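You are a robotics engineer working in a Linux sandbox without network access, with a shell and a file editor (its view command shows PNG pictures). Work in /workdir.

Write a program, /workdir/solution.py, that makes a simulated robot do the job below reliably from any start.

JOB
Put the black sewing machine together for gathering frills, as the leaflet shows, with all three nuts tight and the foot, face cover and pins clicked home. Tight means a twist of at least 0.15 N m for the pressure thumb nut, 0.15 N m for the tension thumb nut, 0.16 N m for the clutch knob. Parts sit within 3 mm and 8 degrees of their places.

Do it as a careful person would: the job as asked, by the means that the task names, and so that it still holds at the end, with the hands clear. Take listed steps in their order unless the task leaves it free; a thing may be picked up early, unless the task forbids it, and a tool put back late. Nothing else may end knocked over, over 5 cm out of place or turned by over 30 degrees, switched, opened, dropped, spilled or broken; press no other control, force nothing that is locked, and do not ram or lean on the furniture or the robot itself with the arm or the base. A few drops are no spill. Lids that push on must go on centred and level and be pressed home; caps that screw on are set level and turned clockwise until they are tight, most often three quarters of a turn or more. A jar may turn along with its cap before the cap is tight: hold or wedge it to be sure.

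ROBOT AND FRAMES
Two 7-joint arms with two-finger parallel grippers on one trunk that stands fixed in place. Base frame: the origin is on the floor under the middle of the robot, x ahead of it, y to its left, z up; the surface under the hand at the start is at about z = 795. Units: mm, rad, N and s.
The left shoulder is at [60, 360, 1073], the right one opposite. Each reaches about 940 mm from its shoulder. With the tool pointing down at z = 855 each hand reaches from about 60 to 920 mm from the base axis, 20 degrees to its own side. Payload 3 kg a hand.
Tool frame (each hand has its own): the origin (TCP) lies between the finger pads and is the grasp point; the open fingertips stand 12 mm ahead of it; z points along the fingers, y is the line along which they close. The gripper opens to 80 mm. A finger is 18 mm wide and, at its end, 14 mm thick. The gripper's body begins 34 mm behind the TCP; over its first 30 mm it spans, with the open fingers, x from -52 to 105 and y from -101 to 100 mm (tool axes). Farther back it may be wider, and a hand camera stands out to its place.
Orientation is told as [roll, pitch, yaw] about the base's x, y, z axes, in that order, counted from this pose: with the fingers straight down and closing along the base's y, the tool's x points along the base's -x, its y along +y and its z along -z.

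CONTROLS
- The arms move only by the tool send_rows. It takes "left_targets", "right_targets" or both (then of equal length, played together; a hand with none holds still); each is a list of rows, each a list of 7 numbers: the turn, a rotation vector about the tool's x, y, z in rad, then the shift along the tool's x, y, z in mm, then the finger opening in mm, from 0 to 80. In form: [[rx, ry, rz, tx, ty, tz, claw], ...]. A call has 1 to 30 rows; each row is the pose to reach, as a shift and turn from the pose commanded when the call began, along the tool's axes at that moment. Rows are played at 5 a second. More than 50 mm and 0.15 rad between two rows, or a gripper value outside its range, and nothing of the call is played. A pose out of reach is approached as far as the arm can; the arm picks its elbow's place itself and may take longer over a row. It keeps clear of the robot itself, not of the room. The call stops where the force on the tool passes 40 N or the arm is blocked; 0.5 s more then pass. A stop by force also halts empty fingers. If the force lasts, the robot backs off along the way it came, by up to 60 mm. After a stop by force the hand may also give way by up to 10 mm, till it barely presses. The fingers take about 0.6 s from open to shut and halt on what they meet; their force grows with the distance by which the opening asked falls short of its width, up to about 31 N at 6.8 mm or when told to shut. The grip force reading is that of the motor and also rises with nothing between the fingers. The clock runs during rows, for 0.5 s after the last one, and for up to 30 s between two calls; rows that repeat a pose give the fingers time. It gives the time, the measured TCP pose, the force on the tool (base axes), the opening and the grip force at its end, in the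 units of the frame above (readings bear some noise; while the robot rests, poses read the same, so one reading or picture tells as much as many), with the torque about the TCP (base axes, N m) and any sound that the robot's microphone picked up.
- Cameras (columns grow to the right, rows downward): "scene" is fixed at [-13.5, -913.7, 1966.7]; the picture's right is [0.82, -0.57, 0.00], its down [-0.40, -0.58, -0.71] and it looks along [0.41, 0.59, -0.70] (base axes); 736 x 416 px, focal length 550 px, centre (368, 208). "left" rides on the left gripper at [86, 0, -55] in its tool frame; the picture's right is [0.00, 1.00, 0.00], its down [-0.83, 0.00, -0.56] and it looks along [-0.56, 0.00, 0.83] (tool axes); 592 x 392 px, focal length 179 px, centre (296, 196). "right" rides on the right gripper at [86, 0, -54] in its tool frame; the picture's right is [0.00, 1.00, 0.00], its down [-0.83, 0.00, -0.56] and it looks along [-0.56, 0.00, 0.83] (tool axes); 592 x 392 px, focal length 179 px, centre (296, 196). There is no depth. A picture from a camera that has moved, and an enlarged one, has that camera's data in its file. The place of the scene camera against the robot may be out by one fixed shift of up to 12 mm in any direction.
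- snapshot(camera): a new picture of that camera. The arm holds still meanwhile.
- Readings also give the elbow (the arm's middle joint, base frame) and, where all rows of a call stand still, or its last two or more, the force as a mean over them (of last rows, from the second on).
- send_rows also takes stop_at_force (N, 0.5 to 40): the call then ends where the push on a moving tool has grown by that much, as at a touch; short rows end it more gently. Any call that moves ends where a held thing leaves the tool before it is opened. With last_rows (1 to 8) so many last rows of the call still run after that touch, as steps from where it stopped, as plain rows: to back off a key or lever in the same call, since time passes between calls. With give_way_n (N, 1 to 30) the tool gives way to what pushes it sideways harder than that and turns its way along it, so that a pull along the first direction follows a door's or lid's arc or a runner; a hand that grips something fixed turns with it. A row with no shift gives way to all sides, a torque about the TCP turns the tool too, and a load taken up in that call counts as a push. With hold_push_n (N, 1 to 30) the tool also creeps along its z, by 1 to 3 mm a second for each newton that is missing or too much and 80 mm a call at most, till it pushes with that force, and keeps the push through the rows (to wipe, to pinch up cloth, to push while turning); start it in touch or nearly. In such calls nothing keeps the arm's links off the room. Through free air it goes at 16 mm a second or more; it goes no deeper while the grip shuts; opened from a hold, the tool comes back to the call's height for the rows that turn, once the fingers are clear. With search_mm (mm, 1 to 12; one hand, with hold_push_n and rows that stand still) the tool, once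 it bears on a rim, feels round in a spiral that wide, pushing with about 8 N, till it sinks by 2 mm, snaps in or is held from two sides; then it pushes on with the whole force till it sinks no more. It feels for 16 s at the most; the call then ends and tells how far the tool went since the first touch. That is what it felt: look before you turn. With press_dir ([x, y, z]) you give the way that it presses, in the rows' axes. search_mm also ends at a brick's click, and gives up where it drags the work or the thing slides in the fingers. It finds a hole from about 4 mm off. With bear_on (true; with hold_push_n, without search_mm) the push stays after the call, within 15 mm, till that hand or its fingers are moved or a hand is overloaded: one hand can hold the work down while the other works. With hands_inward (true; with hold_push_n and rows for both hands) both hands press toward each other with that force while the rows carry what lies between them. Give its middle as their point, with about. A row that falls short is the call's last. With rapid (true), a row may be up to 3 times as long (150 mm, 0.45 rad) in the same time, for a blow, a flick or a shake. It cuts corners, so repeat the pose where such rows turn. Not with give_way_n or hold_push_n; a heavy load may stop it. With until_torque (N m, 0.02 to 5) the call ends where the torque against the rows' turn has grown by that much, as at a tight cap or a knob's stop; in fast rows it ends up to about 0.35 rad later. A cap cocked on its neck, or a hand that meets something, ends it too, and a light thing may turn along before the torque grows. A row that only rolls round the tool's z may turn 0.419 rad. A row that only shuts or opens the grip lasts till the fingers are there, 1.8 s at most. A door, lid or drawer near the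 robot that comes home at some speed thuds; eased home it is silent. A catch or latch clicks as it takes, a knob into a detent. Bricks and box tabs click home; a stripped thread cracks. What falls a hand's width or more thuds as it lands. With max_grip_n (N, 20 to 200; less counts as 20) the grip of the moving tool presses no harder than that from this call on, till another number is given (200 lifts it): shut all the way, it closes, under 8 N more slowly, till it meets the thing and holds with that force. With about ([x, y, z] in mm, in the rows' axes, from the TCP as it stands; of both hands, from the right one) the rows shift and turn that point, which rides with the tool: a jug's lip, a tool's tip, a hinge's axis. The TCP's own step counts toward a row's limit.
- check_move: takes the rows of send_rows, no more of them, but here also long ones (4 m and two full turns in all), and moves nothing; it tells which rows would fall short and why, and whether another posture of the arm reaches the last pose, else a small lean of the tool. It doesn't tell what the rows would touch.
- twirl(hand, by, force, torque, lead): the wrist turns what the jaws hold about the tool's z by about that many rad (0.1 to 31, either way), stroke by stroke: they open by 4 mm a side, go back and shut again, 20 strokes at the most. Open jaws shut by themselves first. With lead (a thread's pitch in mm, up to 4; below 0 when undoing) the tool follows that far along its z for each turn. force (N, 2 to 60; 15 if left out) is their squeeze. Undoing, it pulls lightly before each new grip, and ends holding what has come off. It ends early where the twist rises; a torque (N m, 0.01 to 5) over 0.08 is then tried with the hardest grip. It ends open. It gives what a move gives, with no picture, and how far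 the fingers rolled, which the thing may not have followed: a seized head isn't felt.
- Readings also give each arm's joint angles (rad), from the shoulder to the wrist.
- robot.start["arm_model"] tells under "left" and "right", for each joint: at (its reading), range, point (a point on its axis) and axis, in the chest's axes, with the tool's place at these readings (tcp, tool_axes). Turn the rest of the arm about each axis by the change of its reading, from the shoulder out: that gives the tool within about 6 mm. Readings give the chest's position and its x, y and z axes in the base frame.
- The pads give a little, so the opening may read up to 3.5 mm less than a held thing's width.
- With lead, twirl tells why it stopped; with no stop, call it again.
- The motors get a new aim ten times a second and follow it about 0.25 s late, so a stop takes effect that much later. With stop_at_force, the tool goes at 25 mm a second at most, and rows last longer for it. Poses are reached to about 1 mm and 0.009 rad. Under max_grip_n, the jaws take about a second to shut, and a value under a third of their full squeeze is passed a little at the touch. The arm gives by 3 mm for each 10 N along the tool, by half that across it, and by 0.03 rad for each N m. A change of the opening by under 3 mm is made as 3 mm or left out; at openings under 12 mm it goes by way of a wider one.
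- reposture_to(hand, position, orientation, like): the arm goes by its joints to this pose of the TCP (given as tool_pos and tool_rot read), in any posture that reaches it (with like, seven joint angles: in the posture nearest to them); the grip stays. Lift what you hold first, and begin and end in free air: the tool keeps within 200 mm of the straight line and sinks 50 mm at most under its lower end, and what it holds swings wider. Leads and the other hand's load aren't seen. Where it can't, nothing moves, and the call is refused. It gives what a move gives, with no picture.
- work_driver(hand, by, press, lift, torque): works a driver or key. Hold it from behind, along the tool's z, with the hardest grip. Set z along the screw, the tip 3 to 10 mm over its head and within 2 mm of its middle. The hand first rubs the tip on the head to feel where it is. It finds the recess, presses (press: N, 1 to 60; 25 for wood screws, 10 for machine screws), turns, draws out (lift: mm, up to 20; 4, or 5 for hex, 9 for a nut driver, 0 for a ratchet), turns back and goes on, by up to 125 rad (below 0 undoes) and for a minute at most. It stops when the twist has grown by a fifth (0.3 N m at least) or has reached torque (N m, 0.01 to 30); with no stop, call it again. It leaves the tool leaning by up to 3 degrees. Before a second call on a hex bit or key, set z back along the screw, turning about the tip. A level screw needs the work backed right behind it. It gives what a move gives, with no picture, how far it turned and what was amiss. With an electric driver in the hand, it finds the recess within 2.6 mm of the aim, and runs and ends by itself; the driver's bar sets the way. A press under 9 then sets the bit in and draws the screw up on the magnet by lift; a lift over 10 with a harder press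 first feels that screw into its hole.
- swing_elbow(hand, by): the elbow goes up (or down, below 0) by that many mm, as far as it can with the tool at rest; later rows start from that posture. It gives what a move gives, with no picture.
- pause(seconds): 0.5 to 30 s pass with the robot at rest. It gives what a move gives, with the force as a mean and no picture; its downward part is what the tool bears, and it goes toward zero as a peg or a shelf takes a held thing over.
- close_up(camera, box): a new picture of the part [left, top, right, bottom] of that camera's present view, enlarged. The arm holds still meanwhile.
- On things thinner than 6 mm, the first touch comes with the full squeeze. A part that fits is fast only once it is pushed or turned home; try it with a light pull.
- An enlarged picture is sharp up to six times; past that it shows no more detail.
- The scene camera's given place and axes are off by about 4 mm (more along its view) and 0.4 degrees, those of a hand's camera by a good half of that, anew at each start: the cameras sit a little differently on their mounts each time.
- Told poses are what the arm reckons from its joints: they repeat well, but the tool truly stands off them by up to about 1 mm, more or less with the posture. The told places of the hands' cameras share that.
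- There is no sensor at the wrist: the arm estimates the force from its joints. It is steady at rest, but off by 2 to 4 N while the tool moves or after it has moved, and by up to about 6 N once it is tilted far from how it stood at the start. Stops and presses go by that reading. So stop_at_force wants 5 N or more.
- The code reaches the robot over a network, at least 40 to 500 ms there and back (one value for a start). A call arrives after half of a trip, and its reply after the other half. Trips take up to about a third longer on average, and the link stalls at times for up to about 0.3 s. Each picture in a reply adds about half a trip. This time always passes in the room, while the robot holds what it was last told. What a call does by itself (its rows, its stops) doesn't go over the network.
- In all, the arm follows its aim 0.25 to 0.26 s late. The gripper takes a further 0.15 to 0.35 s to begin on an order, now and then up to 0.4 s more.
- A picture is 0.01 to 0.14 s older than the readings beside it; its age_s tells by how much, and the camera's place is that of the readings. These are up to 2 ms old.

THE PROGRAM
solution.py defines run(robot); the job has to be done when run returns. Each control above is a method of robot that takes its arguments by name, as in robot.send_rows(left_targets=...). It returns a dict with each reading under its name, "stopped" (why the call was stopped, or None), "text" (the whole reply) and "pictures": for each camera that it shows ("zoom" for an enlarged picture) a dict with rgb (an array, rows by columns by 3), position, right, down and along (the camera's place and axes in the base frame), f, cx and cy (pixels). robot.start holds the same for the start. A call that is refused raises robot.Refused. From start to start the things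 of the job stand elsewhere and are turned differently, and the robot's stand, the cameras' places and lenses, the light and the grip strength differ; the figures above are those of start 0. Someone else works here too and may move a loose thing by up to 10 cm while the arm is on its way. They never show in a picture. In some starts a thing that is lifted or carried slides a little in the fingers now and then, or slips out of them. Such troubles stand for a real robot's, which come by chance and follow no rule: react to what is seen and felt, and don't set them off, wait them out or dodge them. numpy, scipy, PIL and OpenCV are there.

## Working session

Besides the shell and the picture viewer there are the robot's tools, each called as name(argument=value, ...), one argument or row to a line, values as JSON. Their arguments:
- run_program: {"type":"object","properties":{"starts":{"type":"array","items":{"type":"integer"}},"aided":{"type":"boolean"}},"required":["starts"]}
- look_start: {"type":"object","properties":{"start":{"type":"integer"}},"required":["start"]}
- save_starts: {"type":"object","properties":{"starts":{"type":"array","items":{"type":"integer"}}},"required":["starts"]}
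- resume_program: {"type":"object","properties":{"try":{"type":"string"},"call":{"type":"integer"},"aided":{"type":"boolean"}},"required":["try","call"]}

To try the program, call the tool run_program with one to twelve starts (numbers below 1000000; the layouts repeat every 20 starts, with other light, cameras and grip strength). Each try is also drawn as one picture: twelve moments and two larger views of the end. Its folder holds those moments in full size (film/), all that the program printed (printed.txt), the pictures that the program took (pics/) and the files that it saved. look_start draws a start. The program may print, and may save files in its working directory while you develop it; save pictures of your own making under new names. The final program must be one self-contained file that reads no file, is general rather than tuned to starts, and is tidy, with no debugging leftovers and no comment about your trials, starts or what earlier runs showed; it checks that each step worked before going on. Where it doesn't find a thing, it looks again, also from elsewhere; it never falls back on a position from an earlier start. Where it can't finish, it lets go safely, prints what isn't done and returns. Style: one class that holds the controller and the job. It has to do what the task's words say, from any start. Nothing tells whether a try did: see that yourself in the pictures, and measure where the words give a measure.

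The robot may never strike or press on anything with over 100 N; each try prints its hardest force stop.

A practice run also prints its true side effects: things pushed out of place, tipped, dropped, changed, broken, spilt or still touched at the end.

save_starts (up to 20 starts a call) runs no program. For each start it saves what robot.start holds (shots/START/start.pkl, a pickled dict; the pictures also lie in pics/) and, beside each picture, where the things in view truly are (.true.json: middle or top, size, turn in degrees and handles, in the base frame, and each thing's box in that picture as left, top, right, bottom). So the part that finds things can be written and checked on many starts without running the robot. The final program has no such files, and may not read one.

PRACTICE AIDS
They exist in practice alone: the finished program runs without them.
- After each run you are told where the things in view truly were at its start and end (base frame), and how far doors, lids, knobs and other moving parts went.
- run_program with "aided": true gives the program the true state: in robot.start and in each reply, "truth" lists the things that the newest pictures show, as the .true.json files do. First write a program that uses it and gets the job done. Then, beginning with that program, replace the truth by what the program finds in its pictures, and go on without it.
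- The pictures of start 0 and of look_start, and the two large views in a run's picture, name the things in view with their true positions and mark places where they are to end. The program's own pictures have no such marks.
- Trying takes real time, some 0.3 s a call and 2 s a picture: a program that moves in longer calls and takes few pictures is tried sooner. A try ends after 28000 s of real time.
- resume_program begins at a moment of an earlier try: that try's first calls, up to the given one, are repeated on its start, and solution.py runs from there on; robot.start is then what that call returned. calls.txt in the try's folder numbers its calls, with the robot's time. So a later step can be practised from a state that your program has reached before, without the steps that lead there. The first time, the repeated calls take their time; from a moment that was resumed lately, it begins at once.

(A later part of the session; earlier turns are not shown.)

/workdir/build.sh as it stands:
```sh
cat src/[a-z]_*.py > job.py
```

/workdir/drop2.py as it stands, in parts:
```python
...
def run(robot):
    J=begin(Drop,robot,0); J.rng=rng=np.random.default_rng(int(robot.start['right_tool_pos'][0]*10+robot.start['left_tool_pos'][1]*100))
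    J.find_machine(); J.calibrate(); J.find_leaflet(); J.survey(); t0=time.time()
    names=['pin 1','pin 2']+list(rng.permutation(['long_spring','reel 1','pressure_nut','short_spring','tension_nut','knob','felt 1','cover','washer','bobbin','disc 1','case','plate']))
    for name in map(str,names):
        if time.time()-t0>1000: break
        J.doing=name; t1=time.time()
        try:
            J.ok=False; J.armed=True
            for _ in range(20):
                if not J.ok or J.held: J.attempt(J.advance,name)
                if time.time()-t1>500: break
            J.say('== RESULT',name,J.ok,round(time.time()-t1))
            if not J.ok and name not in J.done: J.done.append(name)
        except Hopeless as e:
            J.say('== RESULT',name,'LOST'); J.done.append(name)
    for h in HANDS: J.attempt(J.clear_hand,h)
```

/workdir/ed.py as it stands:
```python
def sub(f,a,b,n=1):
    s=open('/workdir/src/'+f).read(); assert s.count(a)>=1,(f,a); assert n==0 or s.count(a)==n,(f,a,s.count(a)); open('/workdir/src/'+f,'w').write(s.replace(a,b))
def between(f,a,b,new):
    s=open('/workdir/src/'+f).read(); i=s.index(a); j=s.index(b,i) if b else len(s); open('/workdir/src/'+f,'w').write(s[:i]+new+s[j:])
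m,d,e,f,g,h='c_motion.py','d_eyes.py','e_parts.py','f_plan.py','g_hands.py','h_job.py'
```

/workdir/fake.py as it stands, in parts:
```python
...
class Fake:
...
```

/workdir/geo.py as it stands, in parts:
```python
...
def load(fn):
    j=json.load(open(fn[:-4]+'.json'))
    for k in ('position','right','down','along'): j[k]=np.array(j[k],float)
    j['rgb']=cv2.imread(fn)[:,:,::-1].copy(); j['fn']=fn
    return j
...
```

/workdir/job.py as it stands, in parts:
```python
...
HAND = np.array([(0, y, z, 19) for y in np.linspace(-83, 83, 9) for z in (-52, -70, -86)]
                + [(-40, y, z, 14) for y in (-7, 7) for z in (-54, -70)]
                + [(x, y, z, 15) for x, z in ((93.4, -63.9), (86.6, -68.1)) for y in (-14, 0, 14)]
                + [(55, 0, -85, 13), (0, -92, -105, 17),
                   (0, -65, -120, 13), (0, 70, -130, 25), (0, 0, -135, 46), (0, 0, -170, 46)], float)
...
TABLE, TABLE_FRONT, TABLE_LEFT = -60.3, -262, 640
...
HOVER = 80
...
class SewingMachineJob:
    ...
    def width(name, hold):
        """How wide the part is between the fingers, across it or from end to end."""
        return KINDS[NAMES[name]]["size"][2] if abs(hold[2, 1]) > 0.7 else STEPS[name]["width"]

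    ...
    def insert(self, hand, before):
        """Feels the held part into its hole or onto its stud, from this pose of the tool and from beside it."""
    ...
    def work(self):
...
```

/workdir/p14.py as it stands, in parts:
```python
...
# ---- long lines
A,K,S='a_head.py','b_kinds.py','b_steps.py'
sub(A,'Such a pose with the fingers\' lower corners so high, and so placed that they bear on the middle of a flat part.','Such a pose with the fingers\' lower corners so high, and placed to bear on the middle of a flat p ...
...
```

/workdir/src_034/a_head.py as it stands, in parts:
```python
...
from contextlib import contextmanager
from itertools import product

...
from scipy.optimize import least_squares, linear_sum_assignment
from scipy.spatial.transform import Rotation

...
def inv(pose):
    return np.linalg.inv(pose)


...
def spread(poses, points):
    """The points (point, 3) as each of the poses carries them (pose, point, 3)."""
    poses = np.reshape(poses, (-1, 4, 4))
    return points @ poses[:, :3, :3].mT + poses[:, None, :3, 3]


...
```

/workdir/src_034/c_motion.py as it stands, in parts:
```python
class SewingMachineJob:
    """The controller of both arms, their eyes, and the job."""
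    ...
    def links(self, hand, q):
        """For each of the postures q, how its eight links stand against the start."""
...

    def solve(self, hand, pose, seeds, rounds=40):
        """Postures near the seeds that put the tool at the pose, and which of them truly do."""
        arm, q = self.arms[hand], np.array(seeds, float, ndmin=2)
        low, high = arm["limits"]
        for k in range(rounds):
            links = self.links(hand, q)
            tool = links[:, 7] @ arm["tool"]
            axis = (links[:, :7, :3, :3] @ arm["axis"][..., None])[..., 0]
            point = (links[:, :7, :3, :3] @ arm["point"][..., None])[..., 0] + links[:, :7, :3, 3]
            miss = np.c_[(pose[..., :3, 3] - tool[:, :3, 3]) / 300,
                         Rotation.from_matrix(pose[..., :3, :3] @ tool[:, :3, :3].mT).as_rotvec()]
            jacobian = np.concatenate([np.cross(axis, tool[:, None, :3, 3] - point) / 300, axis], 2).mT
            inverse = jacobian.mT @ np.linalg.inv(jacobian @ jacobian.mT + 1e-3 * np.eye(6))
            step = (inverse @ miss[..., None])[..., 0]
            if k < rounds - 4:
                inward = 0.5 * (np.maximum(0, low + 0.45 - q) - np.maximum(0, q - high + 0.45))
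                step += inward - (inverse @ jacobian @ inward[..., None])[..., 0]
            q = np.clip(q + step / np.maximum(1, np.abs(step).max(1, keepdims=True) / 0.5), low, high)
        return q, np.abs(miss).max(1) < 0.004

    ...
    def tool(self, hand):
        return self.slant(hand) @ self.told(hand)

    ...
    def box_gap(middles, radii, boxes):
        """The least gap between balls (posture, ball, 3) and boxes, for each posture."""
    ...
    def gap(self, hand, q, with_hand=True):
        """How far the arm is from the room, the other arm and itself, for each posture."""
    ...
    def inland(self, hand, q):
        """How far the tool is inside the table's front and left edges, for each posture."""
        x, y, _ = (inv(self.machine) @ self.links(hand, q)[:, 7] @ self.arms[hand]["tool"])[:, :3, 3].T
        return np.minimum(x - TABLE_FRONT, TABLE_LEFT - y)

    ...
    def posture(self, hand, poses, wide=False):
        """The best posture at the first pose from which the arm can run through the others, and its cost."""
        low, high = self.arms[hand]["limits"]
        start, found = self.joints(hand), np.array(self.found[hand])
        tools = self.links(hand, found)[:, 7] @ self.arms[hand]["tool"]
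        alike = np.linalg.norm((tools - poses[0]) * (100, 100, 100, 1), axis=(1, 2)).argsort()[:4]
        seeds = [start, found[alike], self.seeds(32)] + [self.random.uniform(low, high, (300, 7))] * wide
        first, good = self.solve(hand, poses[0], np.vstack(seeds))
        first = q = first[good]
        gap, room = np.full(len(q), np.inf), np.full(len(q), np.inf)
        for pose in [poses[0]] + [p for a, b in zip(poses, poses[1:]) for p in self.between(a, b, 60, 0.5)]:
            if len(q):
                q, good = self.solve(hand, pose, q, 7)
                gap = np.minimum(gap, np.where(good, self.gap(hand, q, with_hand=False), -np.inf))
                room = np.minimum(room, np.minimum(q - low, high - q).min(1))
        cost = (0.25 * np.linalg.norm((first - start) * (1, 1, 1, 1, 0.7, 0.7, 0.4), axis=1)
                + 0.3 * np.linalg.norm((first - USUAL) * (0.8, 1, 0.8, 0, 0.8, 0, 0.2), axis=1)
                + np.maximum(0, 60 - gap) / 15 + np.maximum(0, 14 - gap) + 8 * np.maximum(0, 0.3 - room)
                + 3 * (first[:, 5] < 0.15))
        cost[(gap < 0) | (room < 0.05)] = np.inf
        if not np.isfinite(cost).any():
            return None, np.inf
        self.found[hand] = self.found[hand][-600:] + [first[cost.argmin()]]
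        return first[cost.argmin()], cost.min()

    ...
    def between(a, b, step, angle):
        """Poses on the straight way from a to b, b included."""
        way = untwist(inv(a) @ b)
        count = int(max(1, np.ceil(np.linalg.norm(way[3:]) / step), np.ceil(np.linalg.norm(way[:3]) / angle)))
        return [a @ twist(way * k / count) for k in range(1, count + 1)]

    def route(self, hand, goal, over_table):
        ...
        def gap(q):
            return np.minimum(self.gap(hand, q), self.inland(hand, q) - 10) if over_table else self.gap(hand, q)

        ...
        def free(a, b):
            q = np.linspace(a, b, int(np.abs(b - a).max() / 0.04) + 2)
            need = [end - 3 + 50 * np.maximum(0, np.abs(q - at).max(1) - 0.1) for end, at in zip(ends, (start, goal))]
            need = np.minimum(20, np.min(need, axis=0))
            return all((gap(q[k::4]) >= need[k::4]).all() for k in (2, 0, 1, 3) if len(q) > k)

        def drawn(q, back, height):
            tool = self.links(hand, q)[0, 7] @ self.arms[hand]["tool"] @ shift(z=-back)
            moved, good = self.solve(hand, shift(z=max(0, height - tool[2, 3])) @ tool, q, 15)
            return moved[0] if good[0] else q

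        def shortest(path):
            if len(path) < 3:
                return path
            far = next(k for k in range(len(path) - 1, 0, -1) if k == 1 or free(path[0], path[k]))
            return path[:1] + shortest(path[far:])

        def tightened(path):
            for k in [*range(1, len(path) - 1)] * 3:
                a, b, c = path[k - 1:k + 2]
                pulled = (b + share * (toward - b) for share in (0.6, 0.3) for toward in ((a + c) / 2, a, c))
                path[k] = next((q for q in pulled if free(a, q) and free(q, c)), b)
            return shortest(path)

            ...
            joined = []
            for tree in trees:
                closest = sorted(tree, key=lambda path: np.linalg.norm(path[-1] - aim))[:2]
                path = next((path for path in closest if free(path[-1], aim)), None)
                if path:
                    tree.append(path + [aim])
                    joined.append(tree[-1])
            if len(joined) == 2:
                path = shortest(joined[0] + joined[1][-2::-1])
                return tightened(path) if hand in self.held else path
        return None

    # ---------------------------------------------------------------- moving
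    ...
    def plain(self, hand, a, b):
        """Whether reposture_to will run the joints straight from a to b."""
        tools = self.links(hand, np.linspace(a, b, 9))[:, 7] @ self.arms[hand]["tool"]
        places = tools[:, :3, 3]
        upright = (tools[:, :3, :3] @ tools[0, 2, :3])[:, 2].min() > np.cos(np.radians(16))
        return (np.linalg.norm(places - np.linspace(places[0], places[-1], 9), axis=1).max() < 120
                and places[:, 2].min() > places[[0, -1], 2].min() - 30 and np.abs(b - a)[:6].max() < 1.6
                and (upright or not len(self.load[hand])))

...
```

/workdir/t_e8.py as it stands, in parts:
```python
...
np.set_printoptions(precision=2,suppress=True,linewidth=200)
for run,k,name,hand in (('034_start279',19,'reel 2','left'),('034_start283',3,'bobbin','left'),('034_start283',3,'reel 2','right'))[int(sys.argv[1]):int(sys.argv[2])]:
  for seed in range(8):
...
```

```bash
cd /workdir; cat > p17.py <<'EOF'
from ed import *
sub('a_head.py','from itertools import product','from functools import cache\nfrom itertools import pairwise, product')
sub('a_head.py','from scipy.spatial','from scipy.sparse.csgraph import dijkstra\nfrom scipy.spatial')
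between(m,'        def tightened(path):','        trees = ','''        def finished(path):
            return self.lowered(hand, path, gap, free) if hand in self.held else path

        if free(start, goal):
            return finished([start, goal])
''')
sub(m,'''                path = shortest(joined[0] + joined[1][-2::-1])
                return tightened(path) if hand in self.held else path
        return None
''','''                return finished(shortest(joined[0] + joined[1][-2::-1]))
        return None

    def lowered(self, hand, path, gap, free):
        """The path, led through other postures where these carry the load by a shorter, lower or more level way."""
        count, ends = 400, self.flanges(hand, [path[0], path[-1]])
        share = self.random.uniform(0, 1, (count, 1))
        seeds = path[0] + share * self.random.choice((0, 0.5, 1, 1), (count, 1)) * (path[-1] - path[0])
        tools = self.flanges(hand, seeds)
        tools[:, :3, 3] = ends[0, :3, 3] + share * (ends[1] - ends[0])[:3, 3] + self.random.normal(0, 110, (count, 3))
        tools[:, 2, 3] = np.maximum(tools[:, 2, 3] - 40, self.machine[2, 3] + TABLE + HOVER + 20)
        q, good = self.solve(hand, tools, seeds, 14)
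        along = np.vstack([np.linspace(a, b, 5)[1:-1] for a, b in pairwise(path)])
        low, high = self.arms[hand]["limits"]
        q = q[good & (np.minimum(q - low, high - q).min(1) > 0.1)]
        nodes = np.vstack([path, along, q[gap(q) > 22][:70]] if len(q) else [path, along])
        i, j = np.triu_indices(len(nodes), 1)
        cost = np.full((len(nodes),) * 2, np.inf)
        cost[i, j] = self.burden(hand, nodes[i], nodes[j])
        clear = cache(lambda a, b: free(nodes[a], nodes[b]))
        for _ in range(120):
            chain, before = [len(path) - 1], dijkstra(cost, False, 0, True)[1]
            while chain[0] > 0:
                chain.insert(0, before[chain[0]])
            if chain[0] < 0:
                break
            blocked = next((run for run in map(sorted, pairwise(chain)) if not clear(*run)), None)
            if blocked is None:
                return [path[0], *nodes[chain[1:-1]], path[-1]]
            cost[tuple(blocked)] = np.inf
        return path

    def burden(self, hand, a, b):
        """For straight runs of the joints from a to b, their length, weighed by how the load would fall on the way.

        It falls the worse, the higher and the more tilted it is, and over the machine or by the table's edge.
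        """
        tools = self.flanges(hand, np.linspace(a, b, 8).reshape(-1, 7))
        loads = (inv(self.machine) @ tools @ inv(self.held[hand][1])).reshape(8, -1, 4, 4)
        x, y, z = np.moveaxis(loads[..., :3, 3], -1, 0)
        height = z - TABLE - HOVER
        weight = (100 + np.maximum(height, -10 * height) + 200 * (1 - loads[..., 2, 2] ** 2)
                  + 100 * ((abs(x) < 120) & (abs(y) < 210)) + 2 * np.maximum(0, TABLE_FRONT + 110 - x))
        length = np.linalg.norm(np.diff([x, y, z], axis=1), axis=0) + 10 * abs(b - a).max(1) + 8
        blocked = self.box_gap(spread(tools, HAND[[0, 13, 24, -9], :3]), 20, self.fixed["machine"]) < 0
        return np.where(blocked.reshape(8, -1).any(0), np.inf, (length * (weight[1:] + weight[:-1])).sum(0))
''')
sub(m,'''    def solve(self, hand''','''    def flanges(self, hand, q):
        """For each of the postures q, the pose of the tool."""
        return self.links(hand, q)[:, 7] @ self.arms[hand]["tool"]

    def solve(self, hand''')
import re
s=open('src/c_motion.py').read()
s=s.replace('self.links(hand, q)[:, 7] @ self.arms[hand]["tool"])[:, :3, 3].T','self.flanges(hand, q))[:, :3, 3].T')
s=s.replace('self.links(hand, found)[:, 7] @ self.arms[hand]["tool"]','self.flanges(hand, found)')
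s=s.replace('self.links(hand, q)[0, 7] @ self.arms[hand]["tool"]','self.flanges(hand, q)[0]')
s=s.replace('self.links(hand, np.linspace(a, b, 9))[:, 7] @ self.arms[hand]["tool"]','self.flanges(hand, np.linspace(a, b, 9))')
s=s.replace('self.flanges(','self.tools(').replace('def flanges(','def tools(')
open('src/c_motion.py','w').write(s)
EOF
python3 p17.py; sh build.sh; cat > t_e11.py <<'EOF'
"""Carry statistics offline."""
from fake import *
import sys,time
np.set_printoptions(precision=2,suppress=True,linewidth=200)
src=open('smoke.py').read().split("run=sys.argv")[0]; exec(src)
class T(S):
    def pick(s,hand,name,hold): s.w=s.width(name,hold); SewingMachineJob.pick(s,hand,name,hold)
    def stats(s,hand,Q):
        q=np.vstack([np.linspace(u,v,20) for u,v in zip(Q,Q[1:])]); P=inv(s.machine)@s.tools(hand,q)
        ds=np.linalg.norm(np.diff(P[:,:3,3],axis=0),axis=1); tilt=np.degrees(np.arccos(np.clip((P[:,:3,:3]@P[0,2,:3])[:,2],-1,1)))[1:]; p=P[1:,:3,3]
        over=(abs(p[:,0])<110)&(abs(p[:,1])<200)
        return np.array([len(Q)-1,ds.sum(),p[:,2].min(),p[:,2].max(),(p[:,2]*ds).sum()/ds.sum(),ds[tilt>45].sum(),ds[over].sum(),p[:,0].min()]).round().astype(int)
    def lowered(s,hand,path,gap,free):
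        t=time.time(); n=[0]
        def fr(a,b): n[0]+=1; return free(a,b)
        r=super().lowered(hand,path,gap,fr); print(f'{s.held[hand][0]:13s}',hand[0],s.stats(hand,path),'->',s.stats(hand,r) if r is not path else 'SAME',n[0],round(time.time()-t,1),flush=True); return r
run=sys.argv[1]; F=Fake(int(run.split('start')[1])); J=F.J=T(F); J.run=run; F.now['text']=''; F.start['text']=''; t=time.time(); print('segs len zmin zmax zmean tilted over xmin'); J.work(); print(time.time()-t)
EOF
(timeout 400 python3 t_e11.py 034_start284 > o1.txt 2>&1 & timeout 400 python3 t_e11.py 034_start274 > o2.txt 2>&1; wait); cat o1.txt o2.txt
```

```text
segs len zmin zmax zmean tilted over xmin
case          l [   3  881   27  331  218    0  455 -185] -> [   3  308   27   59   42    0   76 -180] 3 0.4
bobbin        l [   2  313   33  149   88    0  278 -140] -> [   2  236   33   42   38    0   96 -149] 9 0.5
plate         l [  2 246  41  87  62   0  64 -58] -> [  2 240  39  41  40   0  67 -87] 15 0.5
foot          l [   1  159   50  108   78    0   64 -171] -> [   1  159   50  108   78    0   64 -171] 1 0.3
foot          l [   3  313    6   93   52    0   37 -182] -> [   3  156   35   64   46    0   66 -134] 3 0.3
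cover         l [  2 352  17 133  66 228  94 -79] -> [  2 359  35 133  63 201  88 -61] 12 0.5
disc 1        l [   3  844   58  331  189  603   76 -218] -> [   4  602   32  118   72  329   13 -160] 146 1.8
disc 2        l [   4  845   63  351  237  553  312 -148] -> [   3  601   13  118   63  235   13 -148] 59 1.0
short_spring  l [   1  154   31   36   33    0    0 -203] -> [   1  154   31   36   33    0    0 -203] 1 0.3
short_spring  l [   2  330   36  118   78  205   82 -222] -> [   3  238   31  118   57  148   62 -198] 3 0.4
tension_nut   l [   2  314   11  118   57  192   11 -185] -> [   3  251   34  118   56  138   32 -176] 24 0.6
long_spring   r [   3  469   40  327  195    0  278 -215] -> [   2  407   46  280  189    0  125 -206] 86 1.1
pressure_nut  l [   3  902   39  352  232    0  330 -204] -> [   4  643   38   45   40    0    0 -204] 5 0.4
pressure_nut  l [   3  438   38  325  200    0  280 -200] -> [   2  380   46  275  188    0  224 -191] 100 1.1
wheel         r [  2 270  27 147  85 181   0 -48] -> [  3 276  49 147  93 172   0 -64] 84 1.2
washer        l [   3  798   32  331  197    0  381 -200] -> [   3  624   32   52   44    0    0 -200] 17 0.6
washer        r [   3  795   47  331  247  388   90 -200] -> [   2  646   28  147   51  184    0 -191] 61 0.9
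knob          r [   2  270   14  147   87  215    0 -120] -> [   2  306   33  147   70  142    0 -112] 24 0.6
pin 1         l [  2 468  99 325 221   0 290   0] -> [  2 400  96 275 200   0 216   0] 27 0.5
pin 2         l [  3 556  93 325 245   0 305   0] -> [  3 453  88 292 219   0 247   0] 70 0.8
felt 1        l [  2 580  63 326 205   0 242   0] -> [  2 540  54 276 198   0 193   0] 61 0.9
felt 2        l [  3 609  50 326 211   0 257   0] -> [  2 523  51 277 172   0 186   0] 27 0.7
reel 1        r [  3 827  58 421 265   0 357 -73] -> SAME 167 1.7
reel 2        r [   3  866   55  389  245    0  166 -203] -> [   5  599   40  122   68    0    0 -203] 83 1.1
reel 2        r [   3  444   62  351  233    0  217 -200] -> [   3  363   58  310  198    0  216 -199] 83 1.2
The machine is put together.
79.99491167068481
segs len zmin zmax zmean tilted over xmin
case          l [  3 246  27  89  60   0 127 -82] -> [   2  274   27   64   50    0   82 -126] 5 0.4
bobbin        l [  2 346  29  88  48   0  72 -54] -> [  2 277  33  40  36   0  64 -39] 2 0.3
plate         r [   3 1560   41  480  301    0 1010 -184] -> [   3  399   31  153   78    0  144 -194] 8 0.4
foot          r [   1   99   50  107   78    0   56 -132] -> [   1   99   50  107   78    0   56 -132] 1 0.3
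foot          l [   2  128   47   73   65    0   37 -132] -> [   3  111   45   66   50    0   45 -140] 13 0.3
cover         l [   3  691   32  133   60  269   98 -143] -> [   4  440   32  133   72  163   67 -155] 14 0.5
disc 1        l [   4  886   61  331  243  502  288 -148] -> [   3  512   26  118   49  240   61 -194] 69 1.0
disc 2        l [   4  936   61  331  247  530  282 -148] -> [   3  495   21  118   52  227   26 -160] 40 0.7
short_spring  r [   1  118    9   36   19    0    0 -202] -> [   2  160   35   71   49    0    0 -202] 2 0.3
short_spring  r [   1  255   11  118   54  180   97 -212] -> [   3  226   28  118   55  119   45 -199] 5 0.4
tension_nut   r [   4 1404   53  479  286  402  296 -151] -> [   5  615   30  118   44  313   29 -185] 71 0.9
long_spring   r [   4 1087   22  340  221  460  607 -202] -> [   4  874   22   61   45    0    0 -229] 35 0.7
long_spring   l [   3  440   41  327  201    0  285 -200] -> [   2  355   46  277  172    0  231 -189] 47 0.7
pressure_nut  r [   3 1481   37  514  314    0  134 -216] -> [   5  846   37   55   46    0   12 -212] 13 0.5
pressure_nut  l [   3  578   38  395  244    0  422 -200] -> [   2  406   48  277  190    0  114 -189] 93 1.1
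wheel         r [   3  561   53  235  158  322    0 -142] -> [   2  336   45  147   87  246    0 -147] 17 0.6
washer        l [   3 1054   32  339  249    0  238 -200] -> [   4  552   32  142   71    0   38 -200] 64 0.9
washer        r [   3  805   45  330  246  389   86 -200] -> [   4  552   33  147   55  243    0 -213] 131 1.1
knob          r [  2 328  16 147  73 206   0 -55] -> [  2 356  33 147  64 163   0 -43] 35 0.7
pin 1         l [  2 483  98 325 220   0 349   0] -> [  2 554  92 275 192   0 131   0] 26 0.6
pin 2         l [  2 628 100 395 262   0 395   0] -> [  3 650  82 275 152   0 120   0] 35 0.7
felt 1        l [  3 567  50 326 211   0 348   0] -> [  3 610  40 289 147   0 173   0] 76 1.0
felt 2        l [  3 684  50 327 209   0 299   0] -> [  2 708  40 277 139   0 169   0] 23 0.6
reel 1        r [  2 780  71 421 259   0 368   0] -> [  2 628  67 322 216   0 216   0] 116 1.5
reel 2        r [   4  853   55  341  230    0  275 -197] -> SAME 144 1.4
reel 2        r [   3  561   58  421  268    0  371 -200] -> [   2  434   67  313  235    0  119 -193] 123 1.4
The machine is put together.
87.54453754425049
```

```bash
cd /workdir; python3 - <<'EOF'
from ed import *
sub(m,'for _ in range(120):\n            chain','for _ in range(400):\n            chain')
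import pickle
for k in range(20): s=pickle.load(open(f'shots/{k}/start.pkl','rb')); print(k,s['left_tool_pos'],s['right_tool_pos'])
for r in ('034_start274','034_start283'):
    f=open(f'runs/{r}/log.pkl','rb'); x=pickle.load(f); print(r,x[3]['left_tool_pos'],x[3]['right_tool_pos'])
EOF
sh build.sh; grep -n "cover" runs/034_start283/trace.txt | cut -c1-250; grep -n "fit plate" runs/034_start276/trace.txt runs/034_start283/trace.txt | cut -c1-600;  grep -n "fit cover\|pick cover" runs/034_start274/trace.txt | cut -c1-700
```

```text
0 [447.4, 484.2, 1231.6] [485.2, 1.3, 1267.5]
1 [426.8, 285.9, 1254.0] [474.6, -98.7, 1278.4]
2 [377.1, 366.3, 1203.2] [484.7, 11.7, 1254.3]
3 [588.4, 321.4, 1232.5] [546.6, -225.4, 1265.8]
4 [486.5, 233.7, 1181.2] [517.1, -178.7, 1197.1]
5 [511.0, 212.0, 1280.5] [640.9, -250.7, 1181.1]
6 [466.1, 320.8, 1283.5] [610.7, -130.9, 1258.0]
7 [599.1, 211.4, 1206.5] [540.5, -183.4, 1242.7]
8 [430.6, 455.6, 1266.4] [475.9, 96.2, 1206.6]
9 [566.6, 406.2, 1215.9] [600.8, -131.5, 1190.5]
10 [422.1, 378.0, 1217.8] [547.7, -100.9, 1175.4]
11 [350.0, 472.4, 1284.5] [482.8, 48.8, 1280.7]
12 [495.7, 256.7, 1230.5] [564.1, -258.4, 1204.4]
13 [417.5, 334.3, 1234.3] [573.6, -64.2, 1264.3]
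14 [440.5, 277.8, 1265.8] [495.0, -174.3, 1246.3]
15 [464.4, 452.2, 1189.8] [484.9, 0.8, 1279.6]
16 [444.8, 382.8, 1240.3] [485.7, -0.6, 1253.3]
17 [361.9, 392.8, 1215.7] [483.3, 40.0, 1229.9]
18 [516.2, 223.6, 1231.3] [591.2, -195.2, 1199.1]
19 [438.3, 404.7, 1237.7] [484.6, -18.2, 1266.6]
034_start274 [308.3, 359.7, 1313.3] [502.9, -114.0, 1276.6]
034_start283 [308.0, 360.2, 1312.9] [503.2, -238.1, 1261.7]
30:#378 802s pick cover l lean0 [-78.7, 477.4, -60.3] [0.65 0.5 1d] [0.83 0.8 38d] o 17.0
31:#395 829s    fit cover l free(1.0 -0.1 -0.1|3 -2 6) P(1.3 0.0 -2.4|0 9 26)snap free(0.0 -0.1 28.9|3 -4 1)
runs/034_start276/trace.txt:9:#171 343s    fit plate l stop(0.4 -0.8 4.4|0 -0 -1) S3(2.0 0.5 1.8|1 -1 -1) stop(2.1 0.3 1.6|1 -1 -1) S5(4.2 0.4 0.9|-0 -2 8) stop(3.7 0.3 1.0|0 -1 2) P(4.4 -0.4 0.8|-1 -0 6) free(1.2 0.2 25.2|-1 -1 -2)
runs/034_start276/trace.txt:11:#195 387s    fit plate l stop(0.7 0.2 3.5|-1 -2 -0) S3(-0.6 0.6 1.0|1 -0 -0) free(-0.4 0.5 0.8|-1 0 6) P(-0.0 -1.2 -1.0|1 -2 5) free(0.3 0.4 20.3|0 -0 -1)
runs/034_start283/trace.txt:13:#221 512s    fit plate l stop(1.1 0.3 4.4|-0 1 -0) S3(5.0 1.1 3.7|1 -2 0) stop(5.0 1.1 3.7|2 -1 -1) S5(1.6 0.7 2.2|-1 1 7) stop(1.7 0.7 2.6|-1 0 1) stop(0.6 -0.1 5.5|1 -0 -3) S3(4.0 0.8 3.9|-1 2 3) stop(3.9 0.6 3.6|-1 1 4) stop(-0.0 3.6 7.2|0 -0 -1) S3(-1.4 -0.0 2.8|1 -1 -1) stop(-1.3 0.1 2.7|1 -1 -1) stop(-0.4 0.7 3.1|2 -0 -0) S3(-1.3 -0.1 2.9|2 0 0) stop(-1.2 0.0 2.9|1 0 -1) stop(2.8 -0.1 6.1|-1 -1 -0) S3(3.6 -0.2 2.4|1 4 5) stop(3.6 -0.3 3.6|-1 -0 2)
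runs/034_start283/trace.txt:19:#259 584s    fit plate l free(0.4 0.6 2.0|-0 0 7) S3(0.9 0.4 1.0|2 -1 -1) free(1.1 0.3 0.7|-0 -0 4) P(2.2 0.3 0.7|2 -3 6) free(0.1 0.1 26.1|-0 1 -0)
runs/034_start283/trace.txt:23:#282 630s    fit plate l stop(-0.0 -0.8 1.5|1 2 0) S3(1.2 -0.7 -0.9|1 -1 -1) free(1.3 -0.8 -0.9|-1 -1 2) P(3.1 -0.7 -1.7|1 -1 7) free(1.3 -0.2 22.3|1 -0 -2)
runs/034_start283/trace.txt:25:#306 675s    fit plate l stop(0.2 -0.4 3.2|1 -0 0) S3(-0.2 0.4 -1.9|-1 1 0) free(-0.2 0.1 -2.0|-1 0 2) P(-0.1 -0.2 -1.9|-4 -2 7) free(0.2 -0.1 21.3|1 -1 -1)
12:#241 414s pick cover l lean0 [-168.6, 368.0, -60.3] [0.83 2.4 0d] [0.82 0.5 38d] o 17.1
13:#281 499s    fit cover l stop(0.5 -0.3 12.4|7 -1 2) S3(0.3 -2.0 8.5|-0 1 2) stop(0.3 -2.1 8.5|0 0 1) S5(-0.7 -1.4 8.8|2 -1 2) stop(-0.7 -1.6 8.6|2 0 2) stop(0.2 -2.0 8.6|0 1 2) S3(-0.7 -2.0 8.5|2 2 2) stop(-0.6 -2.0 8.4|2 2 2) stop(0.4 1.4 12.1|0 1 0) S3(-0.3 -1.8 7.9|2 2 1) stop(-0.3 -1.8 7.9|1 2 -0) stop(-0.9 -1.0 8.7|9 -2 2) S3(-0.2 -2.0 8.4|1 3 3) stop(-0.1 -2.0 8.4|0 2 2) stop(1.1 -0.1 12.7|-4 1 1) S3(-0.1 -0.7 8.7|3 1 3) stop(-0.2 -0.9 8.4|2 2 2)
16:#314 544s pick cover l lean0 [-125.6, 339.3, -60.3] [0.74 0.4 0d] [0.82 0.6 38d] o 16.3
17:#355 630s    fit cover l stop(-0.6 -0.0 13.5|-0 1 2) S3(-1.6 1.6 13.7|0 1 2) stop(-1.2 1.6 13.6|1 2 2) S5(-1.1 1.8 13.2|0 1 1) stop(-1.1 1.8 13.2|-0 1 1) stop(0.6 -1.1 9.9|-1 4 3) S3(-0.1 -0.7 9.8|2 1 2) stop(0.1 -1.0 9.8|1 0 1) stop(0.0 -0.1 10.5|2 0 -0) S3(0.6 -0.8 9.7|-0 1 3) stop(0.5 -0.9 9.7|0 1 2) stop(-0.5 -0.6 9.9|8 0 1) S3(0.7 -0.4 9.6|-0 1 3) stop(0.8 -0.7 9.6|-0 2 2) stop(1.3 -0.3 12.1|-4 0 1) S3(0.8 -1.0 9.3|1 2 4) stop(0.7 -1.1 9.3|0 2 2)
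20:#388 673s pick cover l lean0 [-125.3, 339.7, -60.3] [0.59 0.2 0d] [0.90 0.2 38d] o 16.9
21:#404 696s    fit cover l free(0.2 -0.8 -0.0|0 2 5) P(0.4 -0.8 -4.2|-5 11 26)snap free(-0.0 -0.5 30.2|0 1 -1)
```

View /workdir/runs/034_start283/film.png

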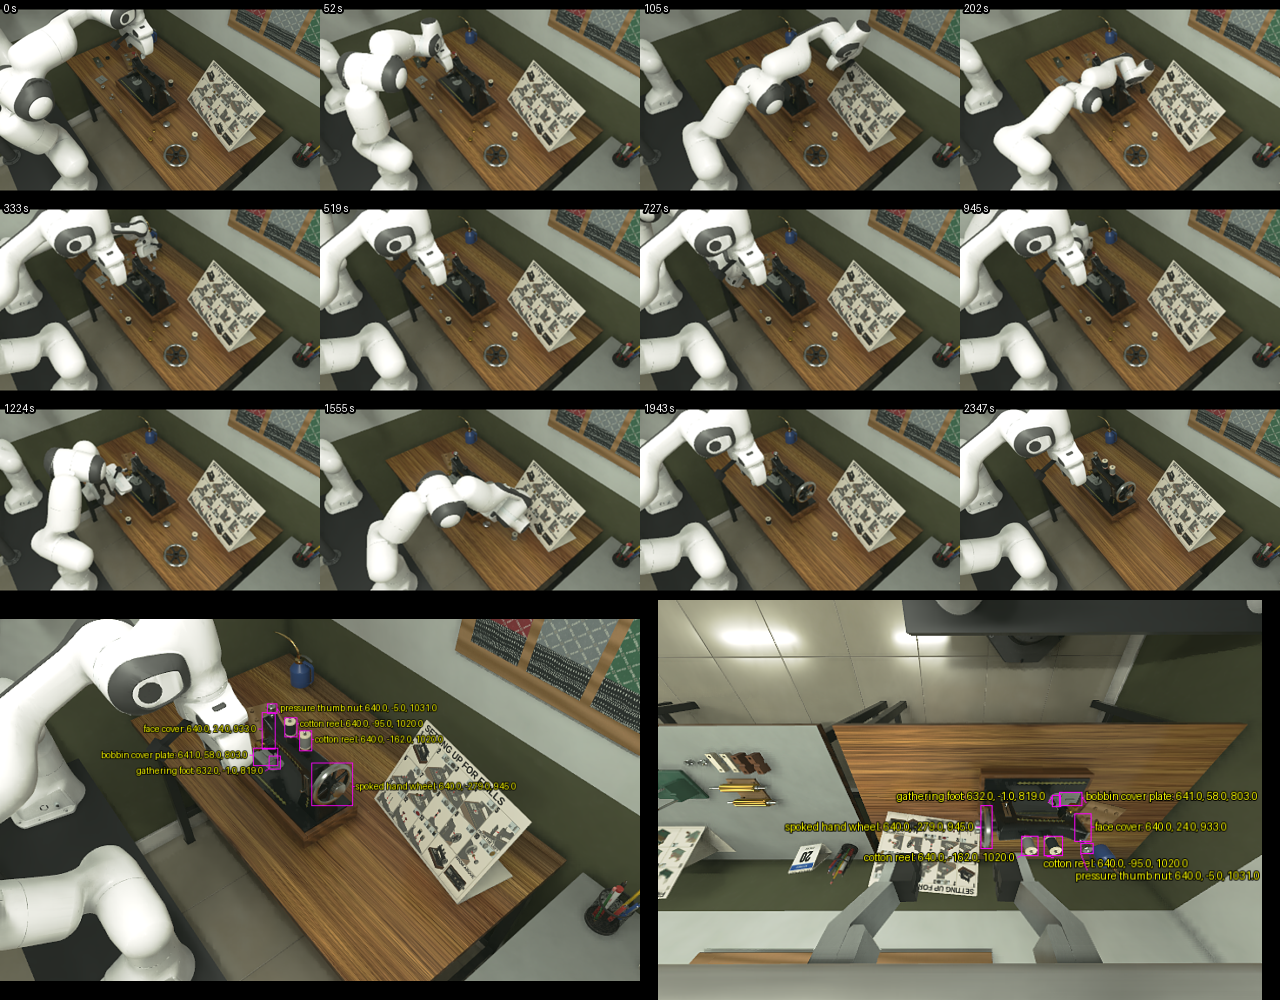

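```bash
cd /workdir; ls; cat mkdev.sh build.sh; cat drop2.py; wc -l src/*.py; nproc
```

```text
D017.pkl
M.pkl
P0.pkl
Q0.pkl
__pycache__
ba.py
build.sh
collect.py
dev.py
devjob.py
dr.sh
drop.py
drop2.py
ds.py
ed.py
fake.py
feas.py
feas2.py
feas3.py
feas4.py
feas5.py
feas6.py
geo.py
harness.py
iss.sh
job.py
last.sh
lay.py
lg.py
lg2.py
lg3.py
mech.py
mkdev.sh
mosaic.py
o1.txt
o2.txt
ov.py
p1.py
p10.py
p11.py
p12.py
p13.py
p14.py
p15.py
p16.py
p17.py
p2.py
p3.py
p4.py
p5.py
p6.py
p7.py
p8.py
p9.py
pics
pics.py
resume.txt
runs
s1.txt
s2.txt
sheet.py
shots
smoke.py
solution.py
solution_dev.py
src
src_020
src_021
src_023
src_025
src_026
src_028
src_030
src_031
src_031a
src_032
src_033
src_034
start0
stub.py
t_awk.py
t_awk2.py
t_awk3.py
t_b3.py
t_b4.py
t_b5.py
t_b6.py
t_b7.py
t_c1.py
t_c2.py
t_c3.py
t_c4.py
t_c5.py
t_c6.py
t_cal.py
t_cal2.py
t_ch.py
t_d1.py
t_d2.py
t_det.py
t_e1.py
t_e10.py
t_e11.py
t_e2.py
t_e3.py
t_e4.py
t_e5.py
t_e6.py
t_e7.py
t_e8.py
t_e9.py
t_ex.py
t_foot.py
t_h.py
t_hold.py
t_kin.py
t_lea.py
t_ly.py
t_ly2.py
t_ly3.py
t_odd.py
t_p2.py
t_p3.py
t_p4.py
t_p5.py
t_p6.py
t_p7.py
t_p8.py
t_par.py
t_plan.py
t_plate.py
t_r.py
t_ref.py
t_refu.py
t_route.py
t_rz.py
t_s.py
t_seat.py
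t_seat2.py
t_self.py
t_slip.py
t_slip2.py
tr.sh
truth.py
tw.py
v
v1.py
v2.py
v3.py
v4.py
v5.py
v6.py
v7.py
v8.py
v9.py
vv.py
sh build.sh
{ cat job.py; cat harness.py; sed -e '/^from job import/d' -e '/^from harness import/d' devjob.py; printf 'def run(robot):\n    begin(Dev,robot,0).work()\n'; } > solution.py
cat src/[a-z]_*.py > job.py
class Drop(Dev):
    armed=False
    def approach(s,hand,name,hold):
        if s.armed:
            _,way,q=s.plan_fit(hand,name,hold); s.withdraw(hand); s.park(other(hand))
            path=s.route(hand,q,True) or s.route(hand,q,False)
            L=np.r_[0,np.cumsum([np.abs(b-a).max() for a,b in zip(path,path[1:])])]; u=s.rng.uniform(0.25,1.0)*L[-1]
            for k,(a,b) in enumerate(zip(path,path[1:])):
                if L[k]<u: s.run_joints(hand,a,a+(b-a)*min(1,(u-L[k])/(L[k+1]-L[k])),True)
            P=s.carried(hand); s.armed=False; s.let_go(hand,None); s.grip(hand,s.pinch[hand]+12); s.robot.pause(seconds=1)
            s.say('== dropped',name,s.M(P)); raise RuntimeError('dropped')
        return super().approach(hand,name,hold) if name[:3]=='pin' else None
    def fit(s,hand,way):
        name=s.held[hand][0]
        if name[:3]=='pin': super().fit(hand,way)
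        s.ok=True
        if hand in s.held: s.put_down(hand,s.parking_spot(hand))
    def resume(s,name): del s.last_seen[name]; s.say('>> would resume'); s.ok=True; s.done.append(name)
    def inspect(s,name):
        s.notes=[]
        try: super().inspect(name)
        finally: s.say('   inspect',name in s.parts and s.M(s.parts[name]['pose']),*s.notes)
    def plan_askew(s,name):
        a=s.parts[name]['pose']; r=super().plan_askew(name); s.say('   askew',bool(r),(untwist(inv(a)@s.parts[name]['pose'])*57.3)[2].round()); return r
def run(robot):
    J=begin(Drop,robot,0); J.rng=rng=np.random.default_rng(int(robot.start['right_tool_pos'][0]*10+robot.start['left_tool_pos'][1]*100))
    J.find_machine(); J.calibrate(); J.find_leaflet(); J.survey(); t0=time.time()
    names=['pin 1','pin 2']+list(rng.permutation(['long_spring','reel 1','pressure_nut','short_spring','tension_nut','knob','felt 1','cover','washer','bobbin','disc 1','case','plate']))
    for name in map(str,names):
        if time.time()-t0>1000: break
        J.doing=name; t1=time.time()
        try:
            J.ok=False; J.armed=True
            for _ in range(20):
                if not J.ok or J.held: J.attempt(J.advance,name)
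                if time.time()-t1>500: break
            J.say('== RESULT',name,J.ok,round(time.time()-t1))
            if not J.ok and name not in J.done: J.done.append(name)
        except Hopeless as e:
            J.say('== RESULT',name,'LOST'); J.done.append(name)
    for h in HANDS: J.attempt(J.clear_hand,h)
   182 src/a_head.py
    39 src/b_const.py
    85 src/b_kinds.py
    42 src/b_steps.py
   499 src/c_motion.py
   183 src/d_eyes.py
   268 src/e_parts.py
   285 src/f_plan.py
   355 src/g_hands.py
   126 src/h_job.py
  2064 total
2
```

```bash
cd /workdir; cat devjob.py; cat smoke.py; ls runs | tail -30
```

```text
"""Practice wrapper: logs views and state."""
from job import *
from harness import *
import sys
class Dev(SewingMachineJob):
    def shoot(s,hand,point,span):
        v=super().shoot(hand,point,span)
        f=sys._getframe(1); tags=[]
        while f and len(tags)<3: tags.append(f.f_code.co_name); f=f.f_back
        pickle.dump(dict({k:x for k,x in v.items() if k not in('rgb','change')},n=s.robot.n,tags=tags,tool=s.tool(hand),machine=s.machine,doing=getattr(s,'doing',None),truth=s.robot.truth,held=dict(getattr(s,'held',{}))),open('views.log','ab'))
        return v
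    def say(s,*a): print(f"#{s.robot.n} {s.now['time']:.0f}s",*a,file=open('trace.txt','a'))
    def M(s,p): return apply(inv(s.machine),p[:3,3]).round(1).tolist()
    def advance(s,name):
        s.doing=name; return super().advance(name)
    def attempt(s,action,*a):
        def logged(*a):
            try: action(*a)
            except Exception as e:
                s.say('!!',action.__name__,*[x for x in a if isinstance(x,str)],type(e).__name__,str(e)[:90])
                if not isinstance(e,(RuntimeError,Hopeless)): import traceback; traceback.print_exc()
                raise
        return super().attempt(logged,*a)
    def search(s,name):
        s.say('>> search',name,s.M(s.last_seen[name]) if name in s.last_seen else ''); super().search(name)
        s.say('>> found',*((s.parts[name]['kind'],s.M(s.parts[name]['pose']),round(float(s.parts[name]['score']),2)) if name in s.parts else ['nothing']),'DONE'*(name in s.done))
    def check_seat(s,hand,name):
        n=len(s.doubted); s.fitting0=s.fitting; s.fitting=None
        try: super().check_seat(hand,name)
        finally: s.fitting=s.fitting0
        if len(s.doubted)>n: s.say('>> doubted',name,'done' if name in s.done else 'UNDONE')
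    def seen_seated(s,hand,name,depth):
        r=super().seen_seated(hand,name,depth)
        if not r or depth>9: s.say('>> seen_seated',name,r)
        return r
    def drag(s,hand,touch,name,vector):
        s.notes=[]; a=s.M(s.parts[name]['pose'])
        try: super().drag(hand,touch,name,vector)
        finally: s.say('>> drag',name,hand[0],a,vector.round(),name in s.parts and s.M(s.parts[name]['pose']),*s.notes)
    def resume(s,name): s.say('>> resume',name); return super().resume(name)
    def work(s):
        t=time.time(); super().work(); s.say('>> end',len(s.done),'wall',round(time.time()-t),'cpu',round(time.process_time()))
    def make_room(s,name):
        s.doing=name; s.say('make_room',name); r=super().make_room(name); r or s.say('>> no relay'); return r
    def survey(s):
        super().survey(); pickle.dump(state(s),open('map.pkl','wb'))
        s.say('survey',s.machine[:3,3].round(1),'missing',[n for n in NAMES if n not in s.parts],'low',{n:round(float(p['score']),2) for n,p in s.parts.items() if p['score']<0.55})
    def pick(s,hand,name,hold):
        s.notes=[]; at=s.M(s.parts[name]['pose'])
        try: return super().pick(hand,name,hold)
        finally: s.say('pick',name,hand[0],f'lean{np.degrees(np.arccos(-hold[2,2])):.0f}',at,*s.notes,'o',s.now[hand+'_opening'])
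    def sight(s,hand,name,reach):
        a=s.parts[name]['pose']; s.notes=getattr(s,'notes',[]); b,v=super().sight(hand,name,reach); e=(v['pose']-a)[:3,3]
        s.notes.append(f"[{b['score']:.2f} {np.linalg.norm(a[:3,3]-b['pose'][:3,3]):.1f} {np.degrees(np.arccos(unit(e)[2])):.0f}d]"+(f"sh{s.shade(v,b['pose']):.2f}" if name[:4]=='reel' and reach<10 else '')); return b,v
    def put_down(s,hand,spot):
        name=s.held[hand][0]; s.notes=[]; super().put_down(hand,spot); s.say('   put',name,s.M(s.parts[name]['pose']),*s.notes)
    def call(s,control,hand,**k):
        q0=s.joints(hand); m0=np.array(s.now[hand+'_moment']); r=super().call(control,hand,**k)
        if 'until_torque' in k and hasattr(s,'notes'): s.notes.append('U(%s roll %.2f M %.2f>%.2f)'%('stop' if r['stopped'] else 'free',s.joints(hand)[6]-q0[6],m0@s.tool(hand)[:3,2],r[hand+'_moment']@s.tool(hand)[:3,2])+r.get('heard','')); return r
        if getattr(s,'fitting',None) and ('stop_at_force' in k or 'hold_push_n' in k or control=='twirl'):
            n,hold=s.fitting; P=inv(s.seat(n))@s.tool(hand)@inv(hold); F=s.seat(n)[:3,:3].T@r[hand+'_ft_force']
            s.notes.append(('S%d'%k['search_mm'] if 'search_mm' in k else 'P' if 'hold_push_n' in k else 'T%.1f'%r['fingers rolled'] if control=='twirl' else 'stop' if r['stopped'] else 'free')+'(%.1f %.1f %.1f|%.0f %.0f %.0f)'%(*P[:3,3],*F)+r.get('heard',''))
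        elif r.get('heard') or r['stopped'] and 'changed by' not in r['stopped']: s.say('      >>',control,hand,r['stopped'] and r['stopped'].split('): ')[-1][:50],r.get('heard',''),s.M(s.tool(hand)))
        return r
    def fit(s,hand,way):
        s.notes=[]; s.fitting=s.held[hand]; name=s.fitting[0]
        try: return super().fit(hand,way)
        finally: s.say('   fit',name,hand[0],*s.notes); s.fitting=None
def views(run):
    import glob,cv2
    d=glob.glob(f'/workdir/runs/{run}')[0]; f=open(d+'/views.log','rb'); out=[]; fs=sorted(glob.glob(d+'/pics/*zoom.png'),key=lambda f:int(f.split('/')[-1].split('_')[0]))
    while True:
        try: v=pickle.load(f)
        except EOFError: return out
        v['fn']=fs[len(out)] if len(out)<len(fs) else None; out.append(v)
def rgb(v):
    if 'rgb' not in v: v['rgb']=cv2.imread(v['fn'])[:,:,::-1].astype(np.float32)
    v.setdefault('change',np.ones(v['rgb'].shape[:2],np.float32))
    return v
def state(J): return {k:getattr(J,k) for k in('machine','mount','bias','fixed','parts')}
"""Whole job offline, with perception and contact stubbed."""
from fake import *
import sys,time
class S(SewingMachineJob):
    def find_machine(s): s.__dict__.update(pickle.load(open(f'runs/{s.run}/map.pkl','rb'))); s.set_furniture(); s.bias={h:np.zeros(7) for h in HANDS}; s.place_tray()
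    def calibrate(s): pass
    find_leaflet=survey=calibrate
    def sight(s,hand,name,reach): return dict(s.parts[name],eye=s.eye(hand)[:3,3]),None
    def shade(s,*a): return 0
    def seen_seated(s,*a): return True
    def click(s,*a): pass
    screw=click
    def pick(s,hand,name,hold): s.w=s.width(name,hold); print('pick',name,hand,flush=True); super().pick(hand,name,hold)
    def grip(s,hand,claw):
        r=super().grip(hand,claw); return s.w if claw==0 else r
    def attempt(s,action,*a):
        try: action(*a)
        except RuntimeError as e: print('!!',a,e); return False
        return True
run=sys.argv[1]; F=Fake(int(run.split('start')[1])); J=F.J=S(F); J.run=run; F.now['text']=''; F.start['text']=''; t=time.time(); J.work(); print(time.time()-t)
031_start241
031_start247
031_start252
031_start256
032_start260
032_start261
032_start262
032_start263
032_start264
032_start265
032_start266
032_start267
032_start268
032_start269
033_start270
033_start271
033_start272
033_start273
034_start274
034_start275
034_start276
034_start277
034_start278
034_start279
034_start280
034_start281
034_start282
034_start283
034_start284
034_start285
```

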